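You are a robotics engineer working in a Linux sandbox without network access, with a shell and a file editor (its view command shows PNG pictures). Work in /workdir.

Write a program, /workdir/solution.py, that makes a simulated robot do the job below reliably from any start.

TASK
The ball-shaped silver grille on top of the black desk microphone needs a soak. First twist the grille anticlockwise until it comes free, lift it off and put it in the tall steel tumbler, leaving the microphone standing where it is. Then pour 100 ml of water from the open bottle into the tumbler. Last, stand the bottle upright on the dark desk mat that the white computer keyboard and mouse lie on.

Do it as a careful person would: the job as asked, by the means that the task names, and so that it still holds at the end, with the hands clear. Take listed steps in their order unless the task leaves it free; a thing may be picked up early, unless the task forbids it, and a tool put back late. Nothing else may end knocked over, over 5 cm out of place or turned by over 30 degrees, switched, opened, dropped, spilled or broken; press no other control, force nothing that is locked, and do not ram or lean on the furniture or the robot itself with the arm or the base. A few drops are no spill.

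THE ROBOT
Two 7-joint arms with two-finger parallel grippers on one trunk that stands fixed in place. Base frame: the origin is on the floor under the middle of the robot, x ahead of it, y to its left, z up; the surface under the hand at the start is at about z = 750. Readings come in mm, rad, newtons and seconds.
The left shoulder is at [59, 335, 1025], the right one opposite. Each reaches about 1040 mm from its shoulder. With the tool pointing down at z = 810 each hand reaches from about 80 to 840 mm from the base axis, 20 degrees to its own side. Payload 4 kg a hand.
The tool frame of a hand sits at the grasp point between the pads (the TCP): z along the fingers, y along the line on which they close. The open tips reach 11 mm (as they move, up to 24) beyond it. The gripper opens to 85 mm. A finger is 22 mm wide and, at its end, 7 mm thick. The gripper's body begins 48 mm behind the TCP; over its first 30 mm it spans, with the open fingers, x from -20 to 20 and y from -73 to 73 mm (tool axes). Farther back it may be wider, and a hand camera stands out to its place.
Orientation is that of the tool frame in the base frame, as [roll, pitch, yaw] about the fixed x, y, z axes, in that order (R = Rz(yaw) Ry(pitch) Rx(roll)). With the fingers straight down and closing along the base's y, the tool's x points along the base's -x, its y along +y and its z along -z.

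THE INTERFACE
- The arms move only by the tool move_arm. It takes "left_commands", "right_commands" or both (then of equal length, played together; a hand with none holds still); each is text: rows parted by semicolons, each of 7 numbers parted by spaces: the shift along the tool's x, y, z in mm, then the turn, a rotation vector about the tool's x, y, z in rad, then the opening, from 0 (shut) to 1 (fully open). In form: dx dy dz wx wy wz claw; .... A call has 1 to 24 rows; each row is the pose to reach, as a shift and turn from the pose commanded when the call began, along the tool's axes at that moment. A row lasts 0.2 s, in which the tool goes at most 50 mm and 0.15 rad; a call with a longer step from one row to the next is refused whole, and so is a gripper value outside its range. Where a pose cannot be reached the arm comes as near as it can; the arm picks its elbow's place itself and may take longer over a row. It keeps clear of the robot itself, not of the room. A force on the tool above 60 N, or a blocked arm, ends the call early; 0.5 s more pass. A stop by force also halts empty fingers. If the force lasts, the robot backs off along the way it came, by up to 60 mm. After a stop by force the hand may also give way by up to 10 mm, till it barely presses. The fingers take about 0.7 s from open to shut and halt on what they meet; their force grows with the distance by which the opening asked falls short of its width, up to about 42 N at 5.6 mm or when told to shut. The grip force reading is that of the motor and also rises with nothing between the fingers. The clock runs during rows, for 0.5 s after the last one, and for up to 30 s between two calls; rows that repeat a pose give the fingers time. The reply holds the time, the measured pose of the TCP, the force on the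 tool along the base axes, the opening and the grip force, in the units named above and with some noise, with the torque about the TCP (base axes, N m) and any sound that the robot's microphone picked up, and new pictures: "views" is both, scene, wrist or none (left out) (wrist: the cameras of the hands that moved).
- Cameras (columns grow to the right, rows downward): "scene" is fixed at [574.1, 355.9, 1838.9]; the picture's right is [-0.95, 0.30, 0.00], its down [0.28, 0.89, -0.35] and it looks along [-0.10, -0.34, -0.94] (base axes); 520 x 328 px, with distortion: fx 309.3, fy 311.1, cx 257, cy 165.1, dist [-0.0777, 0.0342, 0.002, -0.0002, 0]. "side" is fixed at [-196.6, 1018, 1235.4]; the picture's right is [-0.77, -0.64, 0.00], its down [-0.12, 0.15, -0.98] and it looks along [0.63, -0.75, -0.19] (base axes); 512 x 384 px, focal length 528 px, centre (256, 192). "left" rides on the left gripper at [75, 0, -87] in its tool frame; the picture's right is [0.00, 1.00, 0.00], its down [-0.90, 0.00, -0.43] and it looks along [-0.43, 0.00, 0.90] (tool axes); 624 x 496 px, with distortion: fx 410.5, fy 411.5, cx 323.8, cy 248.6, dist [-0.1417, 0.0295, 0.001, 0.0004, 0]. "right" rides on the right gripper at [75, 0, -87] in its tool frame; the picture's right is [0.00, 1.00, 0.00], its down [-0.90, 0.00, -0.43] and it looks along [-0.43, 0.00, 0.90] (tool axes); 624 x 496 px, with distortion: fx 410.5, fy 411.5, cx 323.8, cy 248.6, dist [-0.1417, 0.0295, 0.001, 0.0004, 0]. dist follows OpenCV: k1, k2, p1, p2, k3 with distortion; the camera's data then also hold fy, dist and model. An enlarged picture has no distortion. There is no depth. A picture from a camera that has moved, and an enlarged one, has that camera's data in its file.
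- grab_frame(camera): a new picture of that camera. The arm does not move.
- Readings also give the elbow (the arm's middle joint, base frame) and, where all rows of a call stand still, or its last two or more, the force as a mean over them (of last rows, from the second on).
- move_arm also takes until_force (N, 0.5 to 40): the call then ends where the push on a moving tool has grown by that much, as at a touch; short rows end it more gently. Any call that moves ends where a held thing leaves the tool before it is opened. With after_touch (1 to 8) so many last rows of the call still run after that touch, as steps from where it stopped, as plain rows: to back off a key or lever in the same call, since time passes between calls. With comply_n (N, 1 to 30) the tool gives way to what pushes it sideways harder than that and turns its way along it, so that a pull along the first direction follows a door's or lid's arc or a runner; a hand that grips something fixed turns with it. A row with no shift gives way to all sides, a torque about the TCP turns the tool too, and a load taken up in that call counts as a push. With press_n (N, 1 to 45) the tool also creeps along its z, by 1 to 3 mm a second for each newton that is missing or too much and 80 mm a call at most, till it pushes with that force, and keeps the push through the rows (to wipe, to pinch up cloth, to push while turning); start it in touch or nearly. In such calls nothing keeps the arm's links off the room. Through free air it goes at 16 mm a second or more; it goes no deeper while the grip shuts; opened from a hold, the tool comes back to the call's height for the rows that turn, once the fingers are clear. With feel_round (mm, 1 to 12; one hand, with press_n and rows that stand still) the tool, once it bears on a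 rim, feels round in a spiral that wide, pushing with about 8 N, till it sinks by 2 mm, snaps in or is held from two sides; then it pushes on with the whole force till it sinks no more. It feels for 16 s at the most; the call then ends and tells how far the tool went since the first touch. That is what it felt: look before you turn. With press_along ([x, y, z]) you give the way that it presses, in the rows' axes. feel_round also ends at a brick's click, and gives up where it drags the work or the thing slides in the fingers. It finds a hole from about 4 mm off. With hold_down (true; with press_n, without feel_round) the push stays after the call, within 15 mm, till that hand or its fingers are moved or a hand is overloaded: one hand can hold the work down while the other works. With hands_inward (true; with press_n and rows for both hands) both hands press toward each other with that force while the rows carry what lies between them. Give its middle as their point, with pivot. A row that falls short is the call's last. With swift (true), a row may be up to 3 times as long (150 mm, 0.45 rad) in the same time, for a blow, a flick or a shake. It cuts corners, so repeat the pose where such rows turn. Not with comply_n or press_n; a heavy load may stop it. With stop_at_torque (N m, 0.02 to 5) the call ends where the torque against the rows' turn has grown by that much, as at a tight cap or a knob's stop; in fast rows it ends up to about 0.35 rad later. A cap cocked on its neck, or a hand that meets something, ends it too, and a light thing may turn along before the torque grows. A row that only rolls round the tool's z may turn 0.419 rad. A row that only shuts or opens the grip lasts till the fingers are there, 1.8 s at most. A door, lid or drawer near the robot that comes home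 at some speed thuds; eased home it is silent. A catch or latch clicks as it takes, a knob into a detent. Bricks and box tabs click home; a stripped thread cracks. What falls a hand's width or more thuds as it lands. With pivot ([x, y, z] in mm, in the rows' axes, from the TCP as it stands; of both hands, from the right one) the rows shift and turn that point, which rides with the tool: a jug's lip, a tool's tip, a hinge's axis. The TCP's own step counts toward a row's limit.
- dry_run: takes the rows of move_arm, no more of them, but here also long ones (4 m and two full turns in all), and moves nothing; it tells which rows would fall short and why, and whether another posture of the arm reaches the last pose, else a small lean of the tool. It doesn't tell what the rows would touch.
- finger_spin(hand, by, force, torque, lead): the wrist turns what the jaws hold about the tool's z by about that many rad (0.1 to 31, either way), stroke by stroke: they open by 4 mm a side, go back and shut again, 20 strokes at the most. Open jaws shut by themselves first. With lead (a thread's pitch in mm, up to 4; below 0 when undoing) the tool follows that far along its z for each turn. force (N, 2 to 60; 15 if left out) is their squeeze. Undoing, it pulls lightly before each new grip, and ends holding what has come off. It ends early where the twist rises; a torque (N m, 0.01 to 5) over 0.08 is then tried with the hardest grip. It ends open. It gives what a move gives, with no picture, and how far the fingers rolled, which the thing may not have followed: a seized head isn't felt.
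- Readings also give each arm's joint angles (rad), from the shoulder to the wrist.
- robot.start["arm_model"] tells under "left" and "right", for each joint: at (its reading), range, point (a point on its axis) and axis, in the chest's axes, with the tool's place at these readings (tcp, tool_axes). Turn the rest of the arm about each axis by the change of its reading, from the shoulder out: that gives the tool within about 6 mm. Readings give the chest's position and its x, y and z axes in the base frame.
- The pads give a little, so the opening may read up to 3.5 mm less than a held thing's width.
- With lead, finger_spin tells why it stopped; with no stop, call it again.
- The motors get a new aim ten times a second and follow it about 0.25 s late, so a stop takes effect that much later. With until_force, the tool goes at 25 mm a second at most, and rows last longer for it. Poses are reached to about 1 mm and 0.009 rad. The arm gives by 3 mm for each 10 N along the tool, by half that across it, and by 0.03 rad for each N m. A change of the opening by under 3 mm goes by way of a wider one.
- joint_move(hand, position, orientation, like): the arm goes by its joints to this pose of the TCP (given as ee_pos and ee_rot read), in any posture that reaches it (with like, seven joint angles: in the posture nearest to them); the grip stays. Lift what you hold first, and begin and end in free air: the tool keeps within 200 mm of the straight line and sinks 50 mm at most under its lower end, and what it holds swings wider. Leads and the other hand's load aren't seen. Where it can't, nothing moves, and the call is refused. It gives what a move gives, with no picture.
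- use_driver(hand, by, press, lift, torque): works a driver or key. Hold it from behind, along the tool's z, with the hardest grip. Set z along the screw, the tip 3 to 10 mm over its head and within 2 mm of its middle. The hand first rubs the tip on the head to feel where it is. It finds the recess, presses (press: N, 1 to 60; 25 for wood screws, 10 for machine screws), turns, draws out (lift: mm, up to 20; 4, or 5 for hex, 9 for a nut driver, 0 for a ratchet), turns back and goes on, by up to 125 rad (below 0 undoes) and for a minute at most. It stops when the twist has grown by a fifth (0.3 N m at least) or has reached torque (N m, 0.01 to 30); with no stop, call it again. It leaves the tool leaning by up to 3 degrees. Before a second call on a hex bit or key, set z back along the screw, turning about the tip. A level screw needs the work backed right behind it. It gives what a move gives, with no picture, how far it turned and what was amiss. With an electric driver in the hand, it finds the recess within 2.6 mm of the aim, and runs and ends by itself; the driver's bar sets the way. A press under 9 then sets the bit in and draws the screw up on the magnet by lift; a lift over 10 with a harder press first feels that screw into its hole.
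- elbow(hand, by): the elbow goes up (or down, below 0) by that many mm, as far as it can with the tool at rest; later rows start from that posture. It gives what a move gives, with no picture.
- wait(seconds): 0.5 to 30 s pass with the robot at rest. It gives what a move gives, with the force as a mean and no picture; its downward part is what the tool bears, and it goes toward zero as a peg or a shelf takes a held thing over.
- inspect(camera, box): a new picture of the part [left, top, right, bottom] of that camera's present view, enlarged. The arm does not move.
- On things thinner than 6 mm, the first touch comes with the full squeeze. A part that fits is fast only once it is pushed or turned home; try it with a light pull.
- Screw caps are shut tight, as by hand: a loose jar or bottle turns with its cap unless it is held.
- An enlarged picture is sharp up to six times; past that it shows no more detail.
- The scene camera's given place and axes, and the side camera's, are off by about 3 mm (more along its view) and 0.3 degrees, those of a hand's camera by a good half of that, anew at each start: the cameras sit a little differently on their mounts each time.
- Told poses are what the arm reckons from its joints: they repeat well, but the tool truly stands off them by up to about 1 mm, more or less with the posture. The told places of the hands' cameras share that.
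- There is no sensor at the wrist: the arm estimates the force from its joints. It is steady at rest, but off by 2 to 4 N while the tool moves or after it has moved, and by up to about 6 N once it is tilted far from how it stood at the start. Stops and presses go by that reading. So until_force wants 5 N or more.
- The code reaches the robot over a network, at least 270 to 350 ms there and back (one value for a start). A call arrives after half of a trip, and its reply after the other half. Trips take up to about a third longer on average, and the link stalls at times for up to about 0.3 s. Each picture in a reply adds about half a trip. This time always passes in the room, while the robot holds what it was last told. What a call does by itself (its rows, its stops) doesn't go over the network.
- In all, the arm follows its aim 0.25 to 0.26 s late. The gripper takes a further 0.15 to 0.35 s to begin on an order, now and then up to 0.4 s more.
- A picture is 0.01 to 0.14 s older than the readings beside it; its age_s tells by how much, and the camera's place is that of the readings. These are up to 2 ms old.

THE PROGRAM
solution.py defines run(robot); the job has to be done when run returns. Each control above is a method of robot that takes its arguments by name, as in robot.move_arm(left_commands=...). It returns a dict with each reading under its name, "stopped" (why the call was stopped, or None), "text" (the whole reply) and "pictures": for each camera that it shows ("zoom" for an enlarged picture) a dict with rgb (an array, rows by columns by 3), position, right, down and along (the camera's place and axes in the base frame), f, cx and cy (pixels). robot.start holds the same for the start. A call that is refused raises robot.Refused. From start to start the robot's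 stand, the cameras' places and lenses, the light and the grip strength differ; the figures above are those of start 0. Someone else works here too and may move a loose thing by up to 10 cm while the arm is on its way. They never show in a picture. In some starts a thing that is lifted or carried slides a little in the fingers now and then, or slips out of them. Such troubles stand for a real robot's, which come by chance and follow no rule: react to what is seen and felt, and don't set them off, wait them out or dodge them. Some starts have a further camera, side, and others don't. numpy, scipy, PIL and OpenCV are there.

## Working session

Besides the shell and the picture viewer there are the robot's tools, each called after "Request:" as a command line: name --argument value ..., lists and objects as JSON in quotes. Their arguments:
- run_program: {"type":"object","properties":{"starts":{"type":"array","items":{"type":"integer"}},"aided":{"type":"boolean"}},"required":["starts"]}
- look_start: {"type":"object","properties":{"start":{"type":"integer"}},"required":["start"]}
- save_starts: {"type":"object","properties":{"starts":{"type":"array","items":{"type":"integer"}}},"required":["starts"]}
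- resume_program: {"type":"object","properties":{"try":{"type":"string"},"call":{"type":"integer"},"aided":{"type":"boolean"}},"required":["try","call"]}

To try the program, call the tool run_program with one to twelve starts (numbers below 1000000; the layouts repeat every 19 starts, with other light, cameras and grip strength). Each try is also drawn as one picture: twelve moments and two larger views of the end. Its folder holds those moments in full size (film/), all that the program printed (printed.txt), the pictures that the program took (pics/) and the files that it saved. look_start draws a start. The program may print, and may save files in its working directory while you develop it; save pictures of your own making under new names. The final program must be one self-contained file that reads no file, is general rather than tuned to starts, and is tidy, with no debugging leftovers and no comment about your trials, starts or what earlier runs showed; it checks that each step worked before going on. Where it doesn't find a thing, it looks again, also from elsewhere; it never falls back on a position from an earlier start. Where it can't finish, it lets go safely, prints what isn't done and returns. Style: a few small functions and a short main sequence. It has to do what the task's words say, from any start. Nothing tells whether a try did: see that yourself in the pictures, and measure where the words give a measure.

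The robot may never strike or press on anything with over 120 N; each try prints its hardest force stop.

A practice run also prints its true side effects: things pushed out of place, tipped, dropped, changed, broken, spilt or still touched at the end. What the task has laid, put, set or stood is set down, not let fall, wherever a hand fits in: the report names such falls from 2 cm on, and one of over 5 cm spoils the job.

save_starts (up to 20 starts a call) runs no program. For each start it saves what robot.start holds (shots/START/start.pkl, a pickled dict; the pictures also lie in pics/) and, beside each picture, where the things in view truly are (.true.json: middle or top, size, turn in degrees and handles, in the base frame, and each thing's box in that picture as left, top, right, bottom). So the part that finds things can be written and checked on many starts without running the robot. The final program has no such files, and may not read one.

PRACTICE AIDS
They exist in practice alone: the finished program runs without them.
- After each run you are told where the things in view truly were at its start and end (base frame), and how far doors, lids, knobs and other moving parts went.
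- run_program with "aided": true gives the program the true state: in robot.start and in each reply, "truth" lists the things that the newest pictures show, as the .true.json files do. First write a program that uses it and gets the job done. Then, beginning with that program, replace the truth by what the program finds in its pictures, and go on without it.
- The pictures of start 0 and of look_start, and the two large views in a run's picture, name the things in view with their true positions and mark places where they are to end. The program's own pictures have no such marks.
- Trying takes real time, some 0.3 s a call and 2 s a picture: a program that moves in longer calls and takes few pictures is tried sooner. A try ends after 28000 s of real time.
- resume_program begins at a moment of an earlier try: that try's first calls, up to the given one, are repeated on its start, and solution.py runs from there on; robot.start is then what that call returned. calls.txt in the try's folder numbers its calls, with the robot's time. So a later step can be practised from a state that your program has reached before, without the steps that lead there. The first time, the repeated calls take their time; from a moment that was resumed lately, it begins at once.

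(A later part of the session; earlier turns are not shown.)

```bash
cd /workdir; mkdir -p dev; cat > dev/summ.py <<'E'
import pickle,json,glob,sys
import numpy as np
for i in map(int,sys.argv[1:]):
    s=pickle.load(open(f'shots/{i}/start.pkl','rb'))
    T={}
    for f in glob.glob(f'shots/{i}/pics/*.true.json'):
        for t in json.load(open(f))['things']: T[t['name']]=t
    print('---',i,list(s['pictures']), s['left_ee_pos'],s['left_ee_rot'],s['right_ee_pos'],s['right_ee_rot'], s['chest position'])
    for k,v in s['pictures'].items(): print('   cam',k,v['position'],v['along'],v['f'],v['rgb'].shape,v.get('dist'), v.get('model'))
    for n,t in sorted(T.items()):
        print('  ',n,t['centre'],t.get('size'),t.get('yaw'),t.get('foot_top_z'))
E
python3 dev/summ.py $(seq 0 19)
```

```text
--- 0 ['scene', 'right', 'left', 'side'] [387.5, 248.3, 1154.2] [3.138, 0.002, 3.14] [359.3, -111.7, 1172.9] [-3.142, 0.0, -3.141] [-0.2, -0.1, 1024.8]
   cam scene [ 574.1  355.9 1838.9] [-0.1043 -0.3352 -0.9363] 309.3 (328, 520, 3) [-0.0777  0.0342  0.002  -0.0002  0.    ] radial
   cam right [ 283.8 -111.9 1259.9] [ 4.299e-01 -7.000e-04 -9.029e-01] 410.5 (496, 624, 3) [-0.1417  0.0295  0.001   0.0004  0.    ] radial
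   cam left [ 312.1  248.  1240.8] [ 0.4316  0.0023 -0.9021] 410.5 (496, 624, 3) [-0.1417  0.0295  0.001   0.0004  0.    ] radial
   cam side [-196.6 1018.  1235.4] [ 0.6274 -0.7539 -0.1949] 527.5 (384, 512, 3) None None
   desk mat [766.0, 305.0, 751.0] [1200.0, 326.0, 3.0] -91.0 [750.0, 753.0]
   desk microphone [470.0, -180.0, 840.0] [124.0, 124.0, 180.0] -90.0 [750.0, 930.0]
   lid [400.0, 300.0, 756.0] [32.0, 32.0, 13.0] -90.0 [750.0, 763.0]
   microphone grille [470.0, -180.0, 939.0] [51.0, 51.0, 45.0] -90.0 [916.0, 961.0]
   microphone lead [473.0, -241.0, 768.0] None None None
   microphone plug [350.0, -100.0, 759.0] [14.0, 14.0, 78.0] 0.0 [749.0, 769.0]
   steel tumbler [500.0, 50.0, 830.0] [74.0, 72.0, 160.0] -90.0 [750.0, 910.0]
   water bottle [470.0, 200.0, 856.0] [64.0, 64.0, 213.0] -90.0 [750.0, 963.0]
--- 1 ['scene', 'right', 'left', 'side'] [450.0, 93.9, 1120.6] [-3.141, 0.0, -3.142] [344.8, -151.4, 1195.5] [3.142, 0.0, 3.14] [-0.1, 0.0, 1024.8]
   cam scene [ 552.8  167.2 1866.9] [-0.0045 -0.245  -0.9695] 349.5 (328, 520, 3) [-0.0777  0.0342  0.002  -0.0002  0.    ] radial
   cam right [ 269.1 -150.7 1282.6] [ 0.43   -0.0019 -0.9028] 410.5 (496, 624, 3) [-0.1417  0.0295  0.001   0.0004  0.    ] radial
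   cam left [ 374.7   93.6 1207.5] [ 0.4297 -0.0013 -0.9029] 410.5 (496, 624, 3) [-0.1417  0.0295  0.001   0.0004  0.    ] radial
   cam side [ -80.1 -581.3 1928.7] [ 0.4585  0.4349 -0.775 ] 527.5 (384, 512, 3) None None
   desk mat [816.0, 205.0, 751.0] [1200.0, 326.0, 3.0] -91.0 [750.0, 753.0]
   desk microphone [520.0, -280.0, 840.0] [124.0, 124.0, 180.0] -90.0 [750.0, 930.0]
   lid [450.0, 200.0, 756.0] [32.0, 32.0, 13.0] -90.0 [750.0, 763.0]
   microphone grille [520.0, -280.0, 939.0] [51.0, 51.0, 45.0] -90.0 [916.0, 961.0]
   microphone plug [400.0, -200.0, 759.0] [14.0, 14.0, 78.0] 0.0 [749.0, 769.0]
   steel tumbler [550.0, -50.0, 830.0] [74.0, 72.0, 160.0] -90.0 [750.0, 910.0]
   water bottle [520.0, 100.0, 856.0] [64.0, 64.0, 213.0] -90.0 [750.0, 963.0]
--- 2 ['scene', 'right', 'left', 'side'] [436.0, 146.1, 1142.7] [3.142, 0.0, -3.141] [431.8, -157.6, 1120.3] [3.142, -0.002, 3.14] [0.1, 0.0, 1025.0]
   cam scene [ 558.7  111.8 2246.8] [-0.0439 -0.0518 -0.9977] 375.9 (328, 520, 3) [-0.0777  0.0342  0.002  -0.0002  0.    ] radial
   cam right [ 357.2 -158.1 1207.7] [ 0.4278 -0.001  -0.9039] 410.5 (496, 624, 3) [-0.1417  0.0295  0.001   0.0004  0.    ] radial
   cam left [ 361.1  146.1 1229.6] [ 4.291e-01 -8.000e-04 -9.033e-01] 410.5 (496, 624, 3) [-0.1417  0.0295  0.001   0.0004  0.    ] radial
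   cam side [ -362.6 -1825.8  1657.3] [ 0.4221  0.8465 -0.3244] 527.5 (384, 512, 3) None None
   desk mat [816.0, 255.0, 751.0] [1200.0, 326.0, 3.0] -91.0 [750.0, 753.0]
   desk microphone [520.0, -230.0, 840.0] [124.0, 124.0, 180.0] -90.0 [750.0, 930.0]
   lid [450.0, 250.0, 756.0] [32.0, 32.0, 13.0] -90.0 [750.0, 763.0]
   microphone grille [520.0, -230.0, 939.0] [51.0, 51.0, 45.0] -90.0 [916.0, 961.0]
   microphone lead [523.0, -291.0, 768.0] None None None
   microphone plug [400.0, -150.0, 759.0] [14.0, 14.0, 78.0] 0.0 [749.0, 769.0]
   steel tumbler [550.0, 0.0, 830.0] [74.0, 72.0, 160.0] -90.0 [750.0, 910.0]
   water bottle [520.0, 150.0, 856.0] [64.0, 64.0, 213.0] -90.0 [750.0, 963.0]
--- 3 ['scene', 'right', 'left', 'side'] [427.0, 170.1, 1120.6] [-3.142, 0.0, 3.14] [348.7, -141.2, 1173.2] [-3.141, 0.0, -3.142] [0.0, 0.1, 1024.8]
   cam scene [ 771.7  190.5 1844.5] [-0.2701 -0.1497 -0.9511] 296.9 (328, 520, 3) [-0.0777  0.0342  0.002  -0.0002  0.    ] radial
   cam right [ 273.8 -140.4 1260.4] [ 4.311e-01  9.000e-04 -9.024e-01] 410.5 (496, 624, 3) [-0.1417  0.0295  0.001   0.0004  0.    ] radial
   cam left [ 351.8  170.5 1207.4] [ 4.313e-01  2.000e-04 -9.022e-01] 410.5 (496, 624, 3) [-0.1417  0.0295  0.001   0.0004  0.    ] radial
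   cam side [  25.7  749.7 1186.8] [ 0.617  -0.7539 -0.2259] 527.5 (384, 512, 3) None None
   desk mat [766.0, 305.0, 751.0] [1200.0, 326.0, 3.0] -91.0 [750.0, 753.0]
   desk microphone [470.0, -180.0, 840.0] [124.0, 124.0, 180.0] -90.0 [750.0, 930.0]
   lid [400.0, 300.0, 756.0] [32.0, 32.0, 13.0] -90.0 [750.0, 763.0]
   microphone grille [470.0, -180.0, 939.0] [51.0, 51.0, 45.0] -90.0 [916.0, 961.0]
   microphone lead [473.0, -241.0, 768.0] None None None
   microphone plug [350.0, -100.0, 759.0] [14.0, 14.0, 78.0] 0.0 [749.0, 769.0]
   steel tumbler [500.0, 50.0, 830.0] [74.0, 72.0, 160.0] -90.0 [750.0, 910.0]
   water bottle [470.0, 200.0, 856.0] [64.0, 64.0, 213.0] -90.0 [750.0, 963.0]
--- 4 ['scene', 'right', 'left', 'side'] [443.4, 123.4, 1120.7] [-3.141, 0.0, 3.14] [409.9, -208.3, 1121.4] [-3.141, 0.001, 3.14] [0.1, 0.1, 1024.8]
   cam scene [ 530.5  124.1 1877.2] [ 0.0308 -0.193  -0.9807] 359.8 (328, 520, 3) [-0.0777  0.0342  0.002  -0.0002  0.    ] radial
   cam right [ 334.3 -208.6 1208.1] [ 0.4299 -0.0015 -0.9029] 410.5 (496, 624, 3) [-0.1417  0.0295  0.001   0.0004  0.    ] radial
   cam left [ 368.1  123.4 1207.5] [ 4.292e-01 -9.000e-04 -9.031e-01] 410.5 (496, 624, 3) [-0.1417  0.0295  0.001   0.0004  0.    ] radial
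   cam side [  41.5 -737.2 1181.1] [ 0.5407  0.8067 -0.2384] 527.5 (384, 512, 3) None None
   desk mat [816.0, 205.0, 751.0] [1200.0, 326.0, 3.0] -91.0 [750.0, 753.0]
   desk microphone [520.0, -280.0, 840.0] [124.0, 124.0, 180.0] -90.0 [750.0, 930.0]
   lid [450.0, 200.0, 756.0] [32.0, 32.0, 13.0] -90.0 [750.0, 763.0]
   microphone grille [520.0, -280.0, 939.0] [51.0, 51.0, 45.0] -90.0 [916.0, 961.0]
   microphone lead [523.0, -341.0, 768.0] None None None
   microphone plug [400.0, -200.0, 759.0] [14.0, 14.0, 78.0] 0.0 [749.0, 769.0]
   steel tumbler [550.0, -50.0, 830.0] [74.0, 72.0, 160.0] -90.0 [750.0, 910.0]
   water bottle [520.0, 100.0, 856.0] [64.0, 64.0, 213.0] -90.0 [750.0, 963.0]
--- 5 ['scene', 'right', 'left', 'side'] [436.3, 143.8, 1120.8] [3.141, 0.0, 3.14] [400.2, -226.2, 1120.9] [3.142, 0.0, 3.142] [0.1, 0.1, 1024.9]
   cam scene [ 542.3  117.6 1893.3] [ 0.0112 -0.1398 -0.9901] 374.7 (328, 520, 3) [-0.0777  0.0342  0.002  -0.0002  0.    ] radial
   cam right [ 324.5 -226.8 1207.7] [ 4.302e-01 -1.000e-04 -9.028e-01] 410.5 (496, 624, 3) [-0.1417  0.0295  0.001   0.0004  0.    ] radial
   cam left [ 361.   143.7 1207.4] [ 0.4303 -0.0011 -0.9027] 410.5 (496, 624, 3) [-0.1417  0.0295  0.001   0.0004  0.    ] radial
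   cam side [  42.6 -710.1 1175.1] [ 0.5305  0.817  -0.2258] 527.5 (384, 512, 3) None None
   desk mat [816.0, 255.0, 751.0] [1200.0, 326.0, 3.0] -91.0 [750.0, 753.0]
   desk microphone [520.0, -230.0, 840.0] [124.0, 124.0, 180.0] -90.0 [750.0, 930.0]
   lid [450.0, 250.0, 756.0] [32.0, 32.0, 13.0] -90.0 [750.0, 763.0]
   microphone grille [520.0, -230.0, 939.0] [51.0, 51.0, 45.0] -90.0 [916.0, 961.0]
   microphone lead [523.0, -291.0, 768.0] None None None
   microphone plug [400.0, -149.0, 759.0] [14.0, 14.0, 78.0] 0.0 [749.0, 769.0]
   steel tumbler [550.0, 0.0, 830.0] [74.0, 72.0, 160.0] -90.0 [750.0, 910.0]
   water bottle [520.0, 150.0, 856.0] [64.0, 64.0, 213.0] -90.0 [750.0, 963.0]
--- 6 ['scene', 'right', 'left', 'side'] [320.2, 197.0, 1233.5] [-3.141, 0.0, 3.141] [348.5, -140.2, 1157.7] [-3.141, 0.0, -3.14] [-0.0, 0.1, 1024.9]
   cam scene [ 543.3  378.6 1831.9] [-0.0517 -0.3686 -0.9281] 341.5 (328, 520, 3) [-0.0777  0.0342  0.002  -0.0002  0.    ] radial
   cam right [ 273.2 -140.8 1245. ] [ 4.298e-01 -7.000e-04 -9.030e-01] 410.5 (496, 624, 3) [-0.1417  0.0295  0.001   0.0004  0.    ] radial
   cam left [ 245.1  197.3 1320.3] [ 0.43   -0.0011 -0.9029] 410.5 (496, 624, 3) [-0.1417  0.0295  0.001   0.0004  0.    ] radial
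   cam side [-947.2 1389.  1795.4] [ 0.6795 -0.6331 -0.3709] 527.5 (384, 512, 3) None None
   desk mat [766.0, 305.0, 751.0] [1200.0, 326.0, 3.0] -91.0 [750.0, 753.0]
   desk microphone [470.0, -180.0, 840.0] [124.0, 124.0, 180.0] -90.0 [750.0, 930.0]
   microphone grille [470.0, -180.0, 939.0] [51.0, 51.0, 45.0] -90.0 [916.0, 961.0]
   microphone lead [473.0, -241.0, 768.0] None None None
   microphone plug [350.0, -100.0, 759.0] [14.0, 14.0, 78.0] 0.0 [749.0, 769.0]
   steel tumbler [500.0, 50.0, 830.0] [74.0, 72.0, 160.0] -90.0 [750.0, 910.0]
   water bottle [470.0, 200.0, 856.0] [64.0, 64.0, 213.0] -90.0 [750.0, 963.0]
--- 7 ['scene', 'right', 'left', 'side'] [444.6, 118.2, 1120.5] [-3.141, 0.0, -3.141] [403.5, -221.9, 1151.5] [3.138, -0.002, 3.136] [0.0, 0.1, 1024.8]
   cam scene [ 517.1   14.8 1892.7] [ 0.0343 -0.0776 -0.9964] 357.1 (328, 520, 3) [-0.0777  0.0342  0.002  -0.0002  0.    ] radial
   cam right [ 329.  -221.  1238.9] [ 4.287e-01  7.000e-04 -9.034e-01] 410.5 (496, 624, 3) [-0.1417  0.0295  0.001   0.0004  0.    ] radial
   cam left [ 369.4  118.1 1207.2] [ 0.4301  0.0012 -0.9028] 410.5 (496, 624, 3) [-0.1417  0.0295  0.001   0.0004  0.    ] radial
   cam side [ -72.6 -628.2 1210.7] [ 0.7523  0.5944 -0.2842] 527.5 (384, 512, 3) None None
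   desk mat [816.0, 205.0, 751.0] [1200.0, 326.0, 3.0] -91.0 [750.0, 753.0]
   desk microphone [520.0, -280.0, 840.0] [124.0, 124.0, 180.0] -90.0 [750.0, 930.0]
   lid [450.0, 200.0, 756.0] [32.0, 32.0, 13.0] -90.0 [750.0, 763.0]
   microphone grille [520.0, -280.0, 939.0] [51.0, 51.0, 45.0] -90.0 [916.0, 961.0]
   microphone lead [523.0, -341.0, 768.0] None None None
   microphone plug [400.0, -200.0, 759.0] [14.0, 14.0, 78.0] 0.0 [749.0, 769.0]
   steel tumbler [550.0, -50.0, 830.0] [74.0, 72.0, 160.0] -90.0 [750.0, 910.0]
   water bottle [520.0, 100.0, 856.0] [64.0, 64.0, 213.0] -90.0 [750.0, 963.0]
--- 8 ['scene', 'right', 'left', 'side'] [356.3, 120.4, 1185.7] [3.14, 0.0, -3.14] [430.4, -162.6, 1120.9] [3.142, 0.0, -3.142] [-0.0, -0.0, 1024.9]
   cam scene [ 424.6  151.3 2236.2] [ 0.1063 -0.1256 -0.9864] 408.2 (328, 520, 3) [-0.0777  0.0342  0.002  -0.0002  0.    ] radial
   cam right [ 355.1 -161.9 1207.7] [ 4.305e-01 -9.000e-04 -9.026e-01] 410.5 (496, 624, 3) [-0.1417  0.0295  0.001   0.0004  0.    ] radial
   cam left [ 281.4  120.  1272.6] [ 0.4298  0.0011 -0.903 ] 410.5 (496, 624, 3) [-0.1417  0.0295  0.001   0.0004  0.    ] radial
   cam side [ -16.1  999.4 1412.4] [ 0.513  -0.7975 -0.3175] 527.5 (384, 512, 3) None None
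   desk mat [816.0, 255.0, 751.0] [1200.0, 326.0, 3.0] -91.0 [750.0, 753.0]
   desk microphone [520.0, -230.0, 840.0] [124.0, 124.0, 180.0] -90.0 [750.0, 930.0]
   microphone grille [520.0, -230.0, 939.0] [51.0, 51.0, 45.0] -90.0 [916.0, 961.0]
   microphone lead [523.0, -291.0, 768.0] None None None
   microphone plug [400.0, -150.0, 759.0] [14.0, 14.0, 78.0] 0.0 [749.0, 769.0]
   steel tumbler [550.0, 0.0, 830.0] [74.0, 72.0, 160.0] -90.0 [750.0, 910.0]
   water bottle [520.0, 150.0, 856.0] [64.0, 64.0, 213.0] -90.0 [750.0, 963.0]
--- 9 ['scene', 'right', 'left', 'side'] [397.5, 229.7, 1175.8] [-3.14, -0.002, 3.14] [356.6, -120.6, 1182.7] [-3.142, 0.0, 3.14] [-0.1, 0.1, 1024.8]
   cam scene [ 536.6  204.6 1887.2] [-0.052  -0.1172 -0.9917] 300.6 (328, 520, 3) [-0.0777  0.0342  0.002  -0.0002  0.    ] radial
   cam right [ 281.8 -120.4 1269.7] [ 4.315e-01 -2.000e-04 -9.021e-01] 410.5 (496, 624, 3) [-0.1417  0.0295  0.001   0.0004  0.    ] radial
   cam left [ 322.5  229.9 1263.1] [ 0.4289 -0.0022 -0.9033] 410.5 (496, 624, 3) [-0.1417  0.0295  0.001   0.0004  0.    ] radial
   cam side [ -50.7 1095.6 1282.3] [ 0.4975 -0.8365 -0.2297] 527.5 (384, 512, 3) None None
   desk mat [766.0, 305.0, 751.0] [1200.0, 326.0, 3.0] -91.0 [750.0, 753.0]
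   desk microphone [470.0, -180.0, 840.0] [124.0, 124.0, 180.0] -90.0 [750.0, 930.0]
   lid [400.0, 300.0, 756.0] [32.0, 32.0, 13.0] -90.0 [750.0, 763.0]
   microphone grille [470.0, -180.0, 939.0] [51.0, 51.0, 45.0] -90.0 [916.0, 961.0]
   microphone lead [473.0, -241.0, 768.0] None None None
   microphone plug [350.0, -100.0, 759.0] [14.0, 14.0, 78.0] 0.0 [749.0, 769.0]
   steel tumbler [500.0, 50.0, 830.0] [74.0, 72.0, 160.0] -90.0 [750.0, 910.0]
   water bottle [470.0, 200.0, 856.0] [64.0, 64.0, 213.0] -90.0 [750.0, 963.0]
--- 10 ['scene', 'right', 'left', 'side'] [436.0, 146.2, 1120.7] [-3.142, 0.0, -3.142] [345.0, -149.8, 1166.0] [3.142, 0.0, 3.141] [0.1, -0.0, 1024.9]
   cam scene [ 576.8  143.6 1872.3] [-0.0642 -0.1729 -0.9828] 311.4 (328, 520, 3) [-0.0777  0.0342  0.002  -0.0002  0.    ] radial
   cam right [ 270.1 -150.5 1253.1] [ 4.306e-01  6.000e-04 -9.026e-01] 410.5 (496, 624, 3) [-0.1417  0.0295  0.001   0.0004  0.    ] radial
   cam left [ 360.6  146.3 1207.5] [ 0.4314  0.0011 -0.9022] 410.5 (496, 624, 3) [-0.1417  0.0295  0.001   0.0004  0.    ] radial
   cam side [  -47.1 -1040.4  1413.5] [ 0.4431  0.8277 -0.3444] 527.5 (384, 512, 3) None None
   desk mat [816.0, 205.0, 751.0] [1200.0, 326.0, 3.0] -91.0 [750.0, 753.0]
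   desk microphone [520.0, -280.0, 840.0] [124.0, 124.0, 180.0] -90.0 [750.0, 930.0]
   lid [450.0, 200.0, 756.0] [32.0, 32.0, 13.0] -90.0 [750.0, 763.0]
   microphone grille [520.0, -280.0, 939.0] [51.0, 51.0, 45.0] -90.0 [916.0, 961.0]
   microphone plug [400.0, -200.0, 759.0] [14.0, 14.0, 78.0] 0.0 [749.0, 769.0]
   steel tumbler [550.0, -50.0, 830.0] [74.0, 72.0, 160.0] -90.0 [750.0, 910.0]
   water bottle [520.0, 100.0, 856.0] [64.0, 64.0, 213.0] -90.0 [750.0, 963.0]
--- 11 ['scene', 'right', 'left', 'side'] [439.3, 134.6, 1121.0] [-3.139, 0.0, 3.141] [356.5, -120.3, 1178.3] [-3.141, 0.0, -3.142] [-0.0, 0.0, 1024.8]
   cam scene [ 458.6  311.6 1835.2] [ 0.1272 -0.362  -0.9235] 404.6 (328, 520, 3) [-0.0777  0.0342  0.002  -0.0002  0.    ] radial
   cam right [ 281.8 -119.9 1265.5] [ 0.4293 -0.     -0.9031] 410.5 (496, 624, 3) [-0.1417  0.0295  0.001   0.0004  0.    ] radial
   cam left [ 364.   134.7 1207.5] [ 0.4303 -0.0021 -0.9027] 410.5 (496, 624, 3) [-0.1417  0.0295  0.001   0.0004  0.    ] radial
   cam side [  25.2  651.5 1239. ] [ 0.6814 -0.6749 -0.2831] 527.5 (384, 512, 3) None None
   desk mat [816.0, 255.0, 751.0] [1200.0, 326.0, 3.0] -91.0 [750.0, 753.0]
   desk microphone [520.0, -230.0, 840.0] [124.0, 124.0, 180.0] -90.0 [750.0, 930.0]
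   lid [450.0, 250.0, 756.0] [32.0, 32.0, 13.0] -90.0 [750.0, 763.0]
   microphone grille [520.0, -230.0, 939.0] [51.0, 51.0, 45.0] -90.0 [916.0, 961.0]
   microphone plug [400.0, -150.0, 759.0] [14.0, 14.0, 78.0] 0.0 [749.0, 769.0]
   steel tumbler [550.0, 0.0, 830.0] [74.0, 72.0, 160.0] -90.0 [750.0, 910.0]
   water bottle [520.0, 150.0, 856.0] [64.0, 64.0, 213.0] -90.0 [750.0, 963.0]
--- 12 ['scene', 'right', 'left', 'side'] [366.7, 81.8, 1196.8] [3.14, 0.002, 3.138] [318.8, -200.2, 1223.5] [3.14, 0.0, 3.141] [-0.1, -0.1, 1025.1]
   cam scene [ 532.6  117.2 1878.6] [ 0.0374 -0.1826 -0.9825] 364.0 (328, 520, 3) [-0.0777  0.0342  0.002  -0.0002  0.    ] radial
   cam right [ 243.3 -200.5 1310.7] [ 0.4303  0.0012 -0.9026] 410.5 (496, 624, 3) [-0.1417  0.0295  0.001   0.0004  0.    ] radial
   cam left [ 291.6   81.8 1283.6] [ 4.311e-01 -4.000e-04 -9.023e-01] 410.5 (496, 624, 3) [-0.1417  0.0295  0.001   0.0004  0.    ] radial
   cam side [ -44.4 -785.7 1799.4] [ 0.5079  0.5644 -0.6508] 527.5 (384, 512, 3) None None
   desk mat [816.0, 205.0, 751.0] [1200.0, 326.0, 3.0] -91.0 [750.0, 753.0]
   desk microphone [520.0, -280.0, 840.0] [124.0, 124.0, 180.0] -90.0 [750.0, 930.0]
   microphone grille [520.0, -280.0, 939.0] [51.0, 51.0, 45.0] -90.0 [916.0, 961.0]
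   steel tumbler [550.0, -50.0, 830.0] [74.0, 72.0, 160.0] -90.0 [750.0, 910.0]
   water bottle [520.0, 100.0, 856.0] [64.0, 64.0, 213.0] -90.0 [750.0, 963.0]
--- 13 ['scene', 'right', 'left', 'side'] [344.0, 151.9, 1194.9] [-3.141, 0.0, 3.141] [414.5, -198.9, 1121.0] [3.141, 0.0, 3.141] [0.0, -0.1, 1024.8]
   cam scene [ 590.2   75.1 1897.5] [-0.1084 -0.0402 -0.9933] 247.9 (328, 520, 3) [-0.0777  0.0342  0.002  -0.0002  0.    ] radial
   cam right [ 339.3 -199.3 1208. ] [ 4.314e-01 -2.000e-04 -9.022e-01] 410.5 (496, 624, 3) [-0.1417  0.0295  0.001   0.0004  0.    ] radial
   cam left [ 268.9  152.  1282.1] [ 4.308e-01 -8.000e-04 -9.024e-01] 410.5 (496, 624, 3) [-0.1417  0.0295  0.001   0.0004  0.    ] radial
   cam side [ 142.8  744.3 1165.9] [ 0.5045 -0.8492 -0.1563] 474.6 (384, 512, 3) None None
   desk mat [816.0, 255.0, 751.0] [1200.0, 326.0, 3.0] -91.0 [750.0, 753.0]
   desk microphone [520.0, -230.0, 840.0] [124.0, 124.0, 180.0] -90.0 [750.0, 930.0]
   microphone grille [520.0, -230.0, 939.0] [51.0, 51.0, 45.0] -90.0 [916.0, 961.0]
   microphone lead [523.0, -291.0, 768.0] None None None
   microphone plug [400.0, -150.0, 759.0] [14.0, 14.0, 78.0] 0.0 [749.0, 769.0]
   steel tumbler [550.0, 0.0, 830.0] [74.0, 72.0, 160.0] -90.0 [750.0, 910.0]
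   water bottle [520.0, 150.0, 856.0] [64.0, 64.0, 213.0] -90.0 [750.0, 963.0]
--- 14 ['scene', 'right', 'left', 'side'] [424.9, 175.8, 1120.7] [3.141, 0.0, 3.141] [331.6, -177.7, 1200.9] [-3.141, 0.0, -3.142] [0.0, 0.1, 1024.8]
   cam scene [ 527.1   87.3 1882.6] [ 0.0689 -0.1152 -0.991 ] 346.0 (328, 520, 3) [-0.0777  0.0342  0.002  -0.0002  0.    ] radial
   cam right [ 255.9 -177.2 1287.9] [ 0.43   -0.0012 -0.9028] 410.5 (496, 624, 3) [-0.1417  0.0295  0.001   0.0004  0.    ] radial
   cam left [ 349.7  175.6 1207.5] [ 4.303e-01 -8.000e-04 -9.027e-01] 410.5 (496, 624, 3) [-0.1417  0.0295  0.001   0.0004  0.    ] radial
   cam side [ -41.7 -890.  1686.1] [ 0.4315  0.6978 -0.5718] 527.5 (384, 512, 3) None None
   desk mat [816.0, 205.0, 751.0] [1200.0, 326.0, 3.0] -91.0 [750.0, 753.0]
   desk microphone [520.0, -280.0, 840.0] [124.0, 124.0, 180.0] -90.0 [750.0, 930.0]
   lid [450.0, 200.0, 756.0] [32.0, 32.0, 13.0] -90.0 [750.0, 763.0]
   microphone grille [520.0, -280.0, 939.0] [51.0, 51.0, 45.0] -90.0 [916.0, 961.0]
   microphone plug [400.0, -200.0, 759.0] [14.0, 14.0, 78.0] 0.0 [749.0, 769.0]
   steel tumbler [550.0, -50.0, 830.0] [74.0, 72.0, 160.0] -90.0 [750.0, 910.0]
   water bottle [520.0, 100.0, 856.0] [64.0, 64.0, 213.0] -90.0 [750.0, 963.0]
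--- 15 ['scene', 'right', 'left', 'side'] [423.9, 178.2, 1120.9] [-3.142, 0.0, -3.141] [427.0, -170.8, 1120.6] [-3.142, 0.0, 3.14] [0.0, -0.0, 1024.8]
   cam scene [  19.    -6.2 1499.6] [ 0.6161 -0.0508 -0.786 ] 278.2 (328, 520, 3) [-0.0777  0.0342  0.002  -0.0002  0.    ] radial
   cam right [ 351.7 -171.  1207.7] [ 0.4303 -0.0018 -0.9027] 410.5 (496, 624, 3) [-0.1417  0.0295  0.001   0.0004  0.    ] radial
   cam left [ 348.7  178.4 1207.5] [ 0.4315 -0.0016 -0.9022] 410.5 (496, 624, 3) [-0.1417  0.0295  0.001   0.0004  0.    ] radial
   cam side [ 908.5 -597.8 1564.7] [-0.4155  0.6527 -0.6335] 476.3 (384, 512, 3) None None
   desk mat [816.0, 255.0, 751.0] [1200.0, 326.0, 3.0] -91.0 [750.0, 753.0]
   desk microphone [520.0, -230.0, 840.0] [124.0, 124.0, 180.0] -90.0 [750.0, 930.0]
   lid [450.0, 250.0, 756.0] [32.0, 32.0, 13.0] -90.0 [750.0, 763.0]
   microphone grille [520.0, -230.0, 939.0] [51.0, 51.0, 45.0] -90.0 [916.0, 961.0]
   microphone lead [523.0, -291.0, 768.0] None None None
   microphone plug [400.0, -150.0, 759.0] [14.0, 14.0, 78.0] 0.0 [749.0, 769.0]
   steel tumbler [550.0, 0.0, 830.0] [74.0, 72.0, 160.0] -90.0 [750.0, 910.0]
   water bottle [520.0, 150.0, 856.0] [64.0, 64.0, 213.0] -90.0 [750.0, 963.0]
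--- 16 ['scene', 'right', 'left', 'side'] [335.2, 170.6, 1207.4] [3.14, -0.003, 3.141] [412.8, -203.2, 1167.3] [-3.14, 0.001, -3.141] [-0.1, 0.0, 1024.9]
   cam scene [  21.    18.  1505.2] [ 0.6558  0.1539 -0.739 ] 212.5 (328, 520, 3) [-0.0777  0.0342  0.002  -0.0002  0.    ] radial
   cam right [ 337.9 -202.2 1254.5] [ 4.316e-01  9.000e-04 -9.021e-01] 410.5 (496, 624, 3) [-0.1417  0.0295  0.001   0.0004  0.    ] radial
   cam left [ 260.3  170.5 1294. ] [ 0.4284  0.0039 -0.9036] 410.5 (496, 624, 3) [-0.1417  0.0295  0.001   0.0004  0.    ] radial
   cam side [ 794.3 -674.8 1540.2] [-0.3137  0.7348 -0.6014] 479.1 (384, 512, 3) None None
   desk mat [816.0, 255.0, 751.0] [1200.0, 326.0, 3.0] -91.0 [750.0, 753.0]
   desk microphone [520.0, -230.0, 840.0] [124.0, 124.0, 180.0] -90.0 [750.0, 930.0]
   microphone grille [520.0, -230.0, 939.0] [51.0, 51.0, 45.0] -90.0 [916.0, 961.0]
   microphone lead [523.0, -291.0, 768.0] None None None
   microphone plug [400.0, -149.0, 759.0] [14.0, 14.0, 78.0] 0.0 [749.0, 769.0]
   steel tumbler [550.0, 0.0, 830.0] [74.0, 72.0, 160.0] -90.0 [750.0, 910.0]
   water bottle [520.0, 150.0, 856.0] [64.0, 64.0, 213.0] -90.0 [750.0, 963.0]
--- 17 ['scene', 'right', 'left', 'side'] [441.6, 128.6, 1120.3] [-3.142, -0.002, -3.142] [331.1, -179.1, 1191.1] [3.14, 0.0, 3.14] [0.0, 0.1, 1024.9]
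   cam scene [ 520.2   43.9 1901.1] [-0.0055  0.0295 -0.9995] 318.2 (328, 520, 3) [-0.0777  0.0342  0.002  -0.0002  0.    ] radial
   cam right [ 256.7 -179.  1278.1] [ 4.321e-01  7.000e-04 -9.018e-01] 410.5 (496, 624, 3) [-0.1417  0.0295  0.001   0.0004  0.    ] radial
   cam left [ 366.8  128.4 1207.2] [ 0.4304  0.0012 -0.9026] 410.5 (496, 624, 3) [-0.1417  0.0295  0.001   0.0004  0.    ] radial
   cam side [ -215.4 -1159.4  1891.5] [ 0.4502  0.7036 -0.5498] 527.5 (384, 512, 3) None None
   desk mat [816.0, 255.0, 751.0] [1200.0, 326.0, 3.0] -91.0 [750.0, 753.0]
   desk microphone [520.0, -230.0, 840.0] [124.0, 124.0, 180.0] -90.0 [750.0, 930.0]
   lid [450.0, 250.0, 756.0] [32.0, 32.0, 13.0] -90.0 [750.0, 763.0]
   microphone grille [520.0, -230.0, 939.0] [51.0, 51.0, 45.0] -90.0 [916.0, 961.0]
   microphone plug [400.0, -150.0, 759.0] [14.0, 14.0, 78.0] 0.0 [749.0, 769.0]
   steel tumbler [550.0, 0.0, 830.0] [74.0, 72.0, 160.0] -90.0 [750.0, 910.0]
   water bottle [520.0, 150.0, 856.0] [64.0, 64.0, 213.0] -90.0 [750.0, 963.0]
--- 18 ['scene', 'right', 'left', 'side'] [439.3, 138.2, 1121.2] [3.142, 0.002, -3.14] [357.8, -118.8, 1180.5] [3.141, -0.002, 3.138] [-0.0, 0.2, 1024.7]
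   cam scene [ 620.4  264.3 1853.6] [-0.1353 -0.1925 -0.9719] 302.8 (328, 520, 3) [-0.0777  0.0342  0.002  -0.0002  0.    ] radial
   cam right [ 283.3 -119.2 1268. ] [ 0.4284 -0.0012 -0.9036] 410.5 (496, 624, 3) [-0.1417  0.0295  0.001   0.0004  0.    ] radial
   cam left [ 364.  138. 1208.] [ 0.4306  0.0013 -0.9025] 410.5 (496, 624, 3) [-0.1417  0.0295  0.001   0.0004  0.    ] radial
   cam side [ -11.9  638.9 1170.4] [ 0.7115 -0.6586 -0.245 ] 527.5 (384, 512, 3) None None
   desk mat [816.0, 255.0, 751.0] [1200.0, 326.0, 3.0] -91.0 [750.0, 753.0]
   desk microphone [520.0, -230.0, 840.0] [124.0, 124.0, 180.0] -90.0 [750.0, 930.0]
   lid [450.0, 250.0, 756.0] [32.0, 32.0, 13.0] -90.0 [750.0, 763.0]
   microphone grille [520.0, -230.0, 939.0] [51.0, 51.0, 45.0] -90.0 [916.0, 961.0]
   microphone plug [400.0, -150.0, 759.0] [14.0, 14.0, 78.0] 0.0 [749.0, 769.0]
   steel tumbler [550.0, 0.0, 830.0] [74.0, 72.0, 160.0] -90.0 [750.0, 910.0]
   water bottle [520.0, 150.0, 856.0] [64.0, 64.0, 213.0] -90.0 [750.0, 963.0]
--- 19 ['scene', 'right', 'left', 'side'] [416.6, 194.0, 1120.7] [-3.142, 0.002, 3.14] [360.7, -105.3, 1179.5] [3.142, 0.0, -3.141] [0.0, -0.1, 1024.8]
   cam scene [ 536.   121.2 1900. ] [-5.0e-04 -2.6e-03 -1.0e+00] 290.4 (328, 520, 3) [-0.0777  0.0342  0.002  -0.0002  0.    ] radial
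   cam right [ 286.4 -105.8 1266.6] [ 4.291e-01  3.000e-04 -9.033e-01] 410.5 (496, 624, 3) [-0.1417  0.0295  0.001   0.0004  0.    ] radial
   cam left [ 341.6  194.1 1207.5] [ 4.309e-01 -6.000e-04 -9.024e-01] 410.5 (496, 624, 3) [-0.1417  0.0295  0.001   0.0004  0.    ] radial
   cam side [  81.7  767.8 1249.3] [ 0.5126 -0.8087 -0.2887] 473.8 (384, 512, 3) None None
   desk mat [766.0, 305.0, 751.0] [1200.0, 326.0, 3.0] -91.0 [750.0, 753.0]
   desk microphone [470.0, -180.0, 840.0] [124.0, 124.0, 180.0] -90.0 [750.0, 930.0]
   lid [400.0, 300.0, 756.0] [32.0, 32.0, 13.0] -90.0 [750.0, 763.0]
   microphone grille [470.0, -180.0, 939.0] [51.0, 51.0, 45.0] -90.0 [916.0, 961.0]
   microphone lead [473.0, -241.0, 768.0] None None None
   microphone plug [350.0, -100.0, 759.0] [14.0, 14.0, 78.0] 0.0 [749.0, 769.0]
   steel tumbler [500.0, 50.0, 830.0] [74.0, 72.0, 160.0] -90.0 [750.0, 910.0]
   water bottle [470.0, 200.0, 856.0] [64.0, 64.0, 213.0] -90.0 [750.0, 963.0]
```

```bash
cd /workdir; cat > dev/mont.py <<'E'
import pickle,sys,cv2,numpy as np
def tile(ims,cols):
    h=max(i.shape[0] for i in ims);w=max(i.shape[1] for i in ims)
    rows=(len(ims)+cols-1)//cols
    o=np.zeros((rows*h,cols*w,3),np.uint8)
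    for k,i in enumerate(ims): o[k//cols*h:k//cols*h+i.shape[0],k%cols*w:k%cols*w+i.shape[1]]=i
    return o
def gam(im,g=0.6): return (255*(im/255.)**g).astype(np.uint8)
if __name__=='__main__':
    cam=sys.argv[1]; ims=[]
    for i in map(int,sys.argv[3:]):
        s=pickle.load(open(f'shots/{i}/start.pkl','rb'))
        im=s['pictures'][cam]['rgb'].copy(); cv2.putText(im,str(i),(5,20),0,0.7,(0,255,0),2); ims.append(im)
    cv2.imwrite(f'dev/m_{cam}.png',tile(ims,int(sys.argv[2]))[...,::-1])
E
python3 dev/mont.py left 3 0 1 2 3 4 5 6 7 8; python3 dev/mont.py right 3 9 10 11 12 13 14 15 16 17;  python3 dev/mont.py side 3 0 3 4 5 7 11 13 15 18; python3 dev/mont.py scene 3 0 1 2 6 8 11 12 13 15 16 17 19
```

```text
(no output)
```

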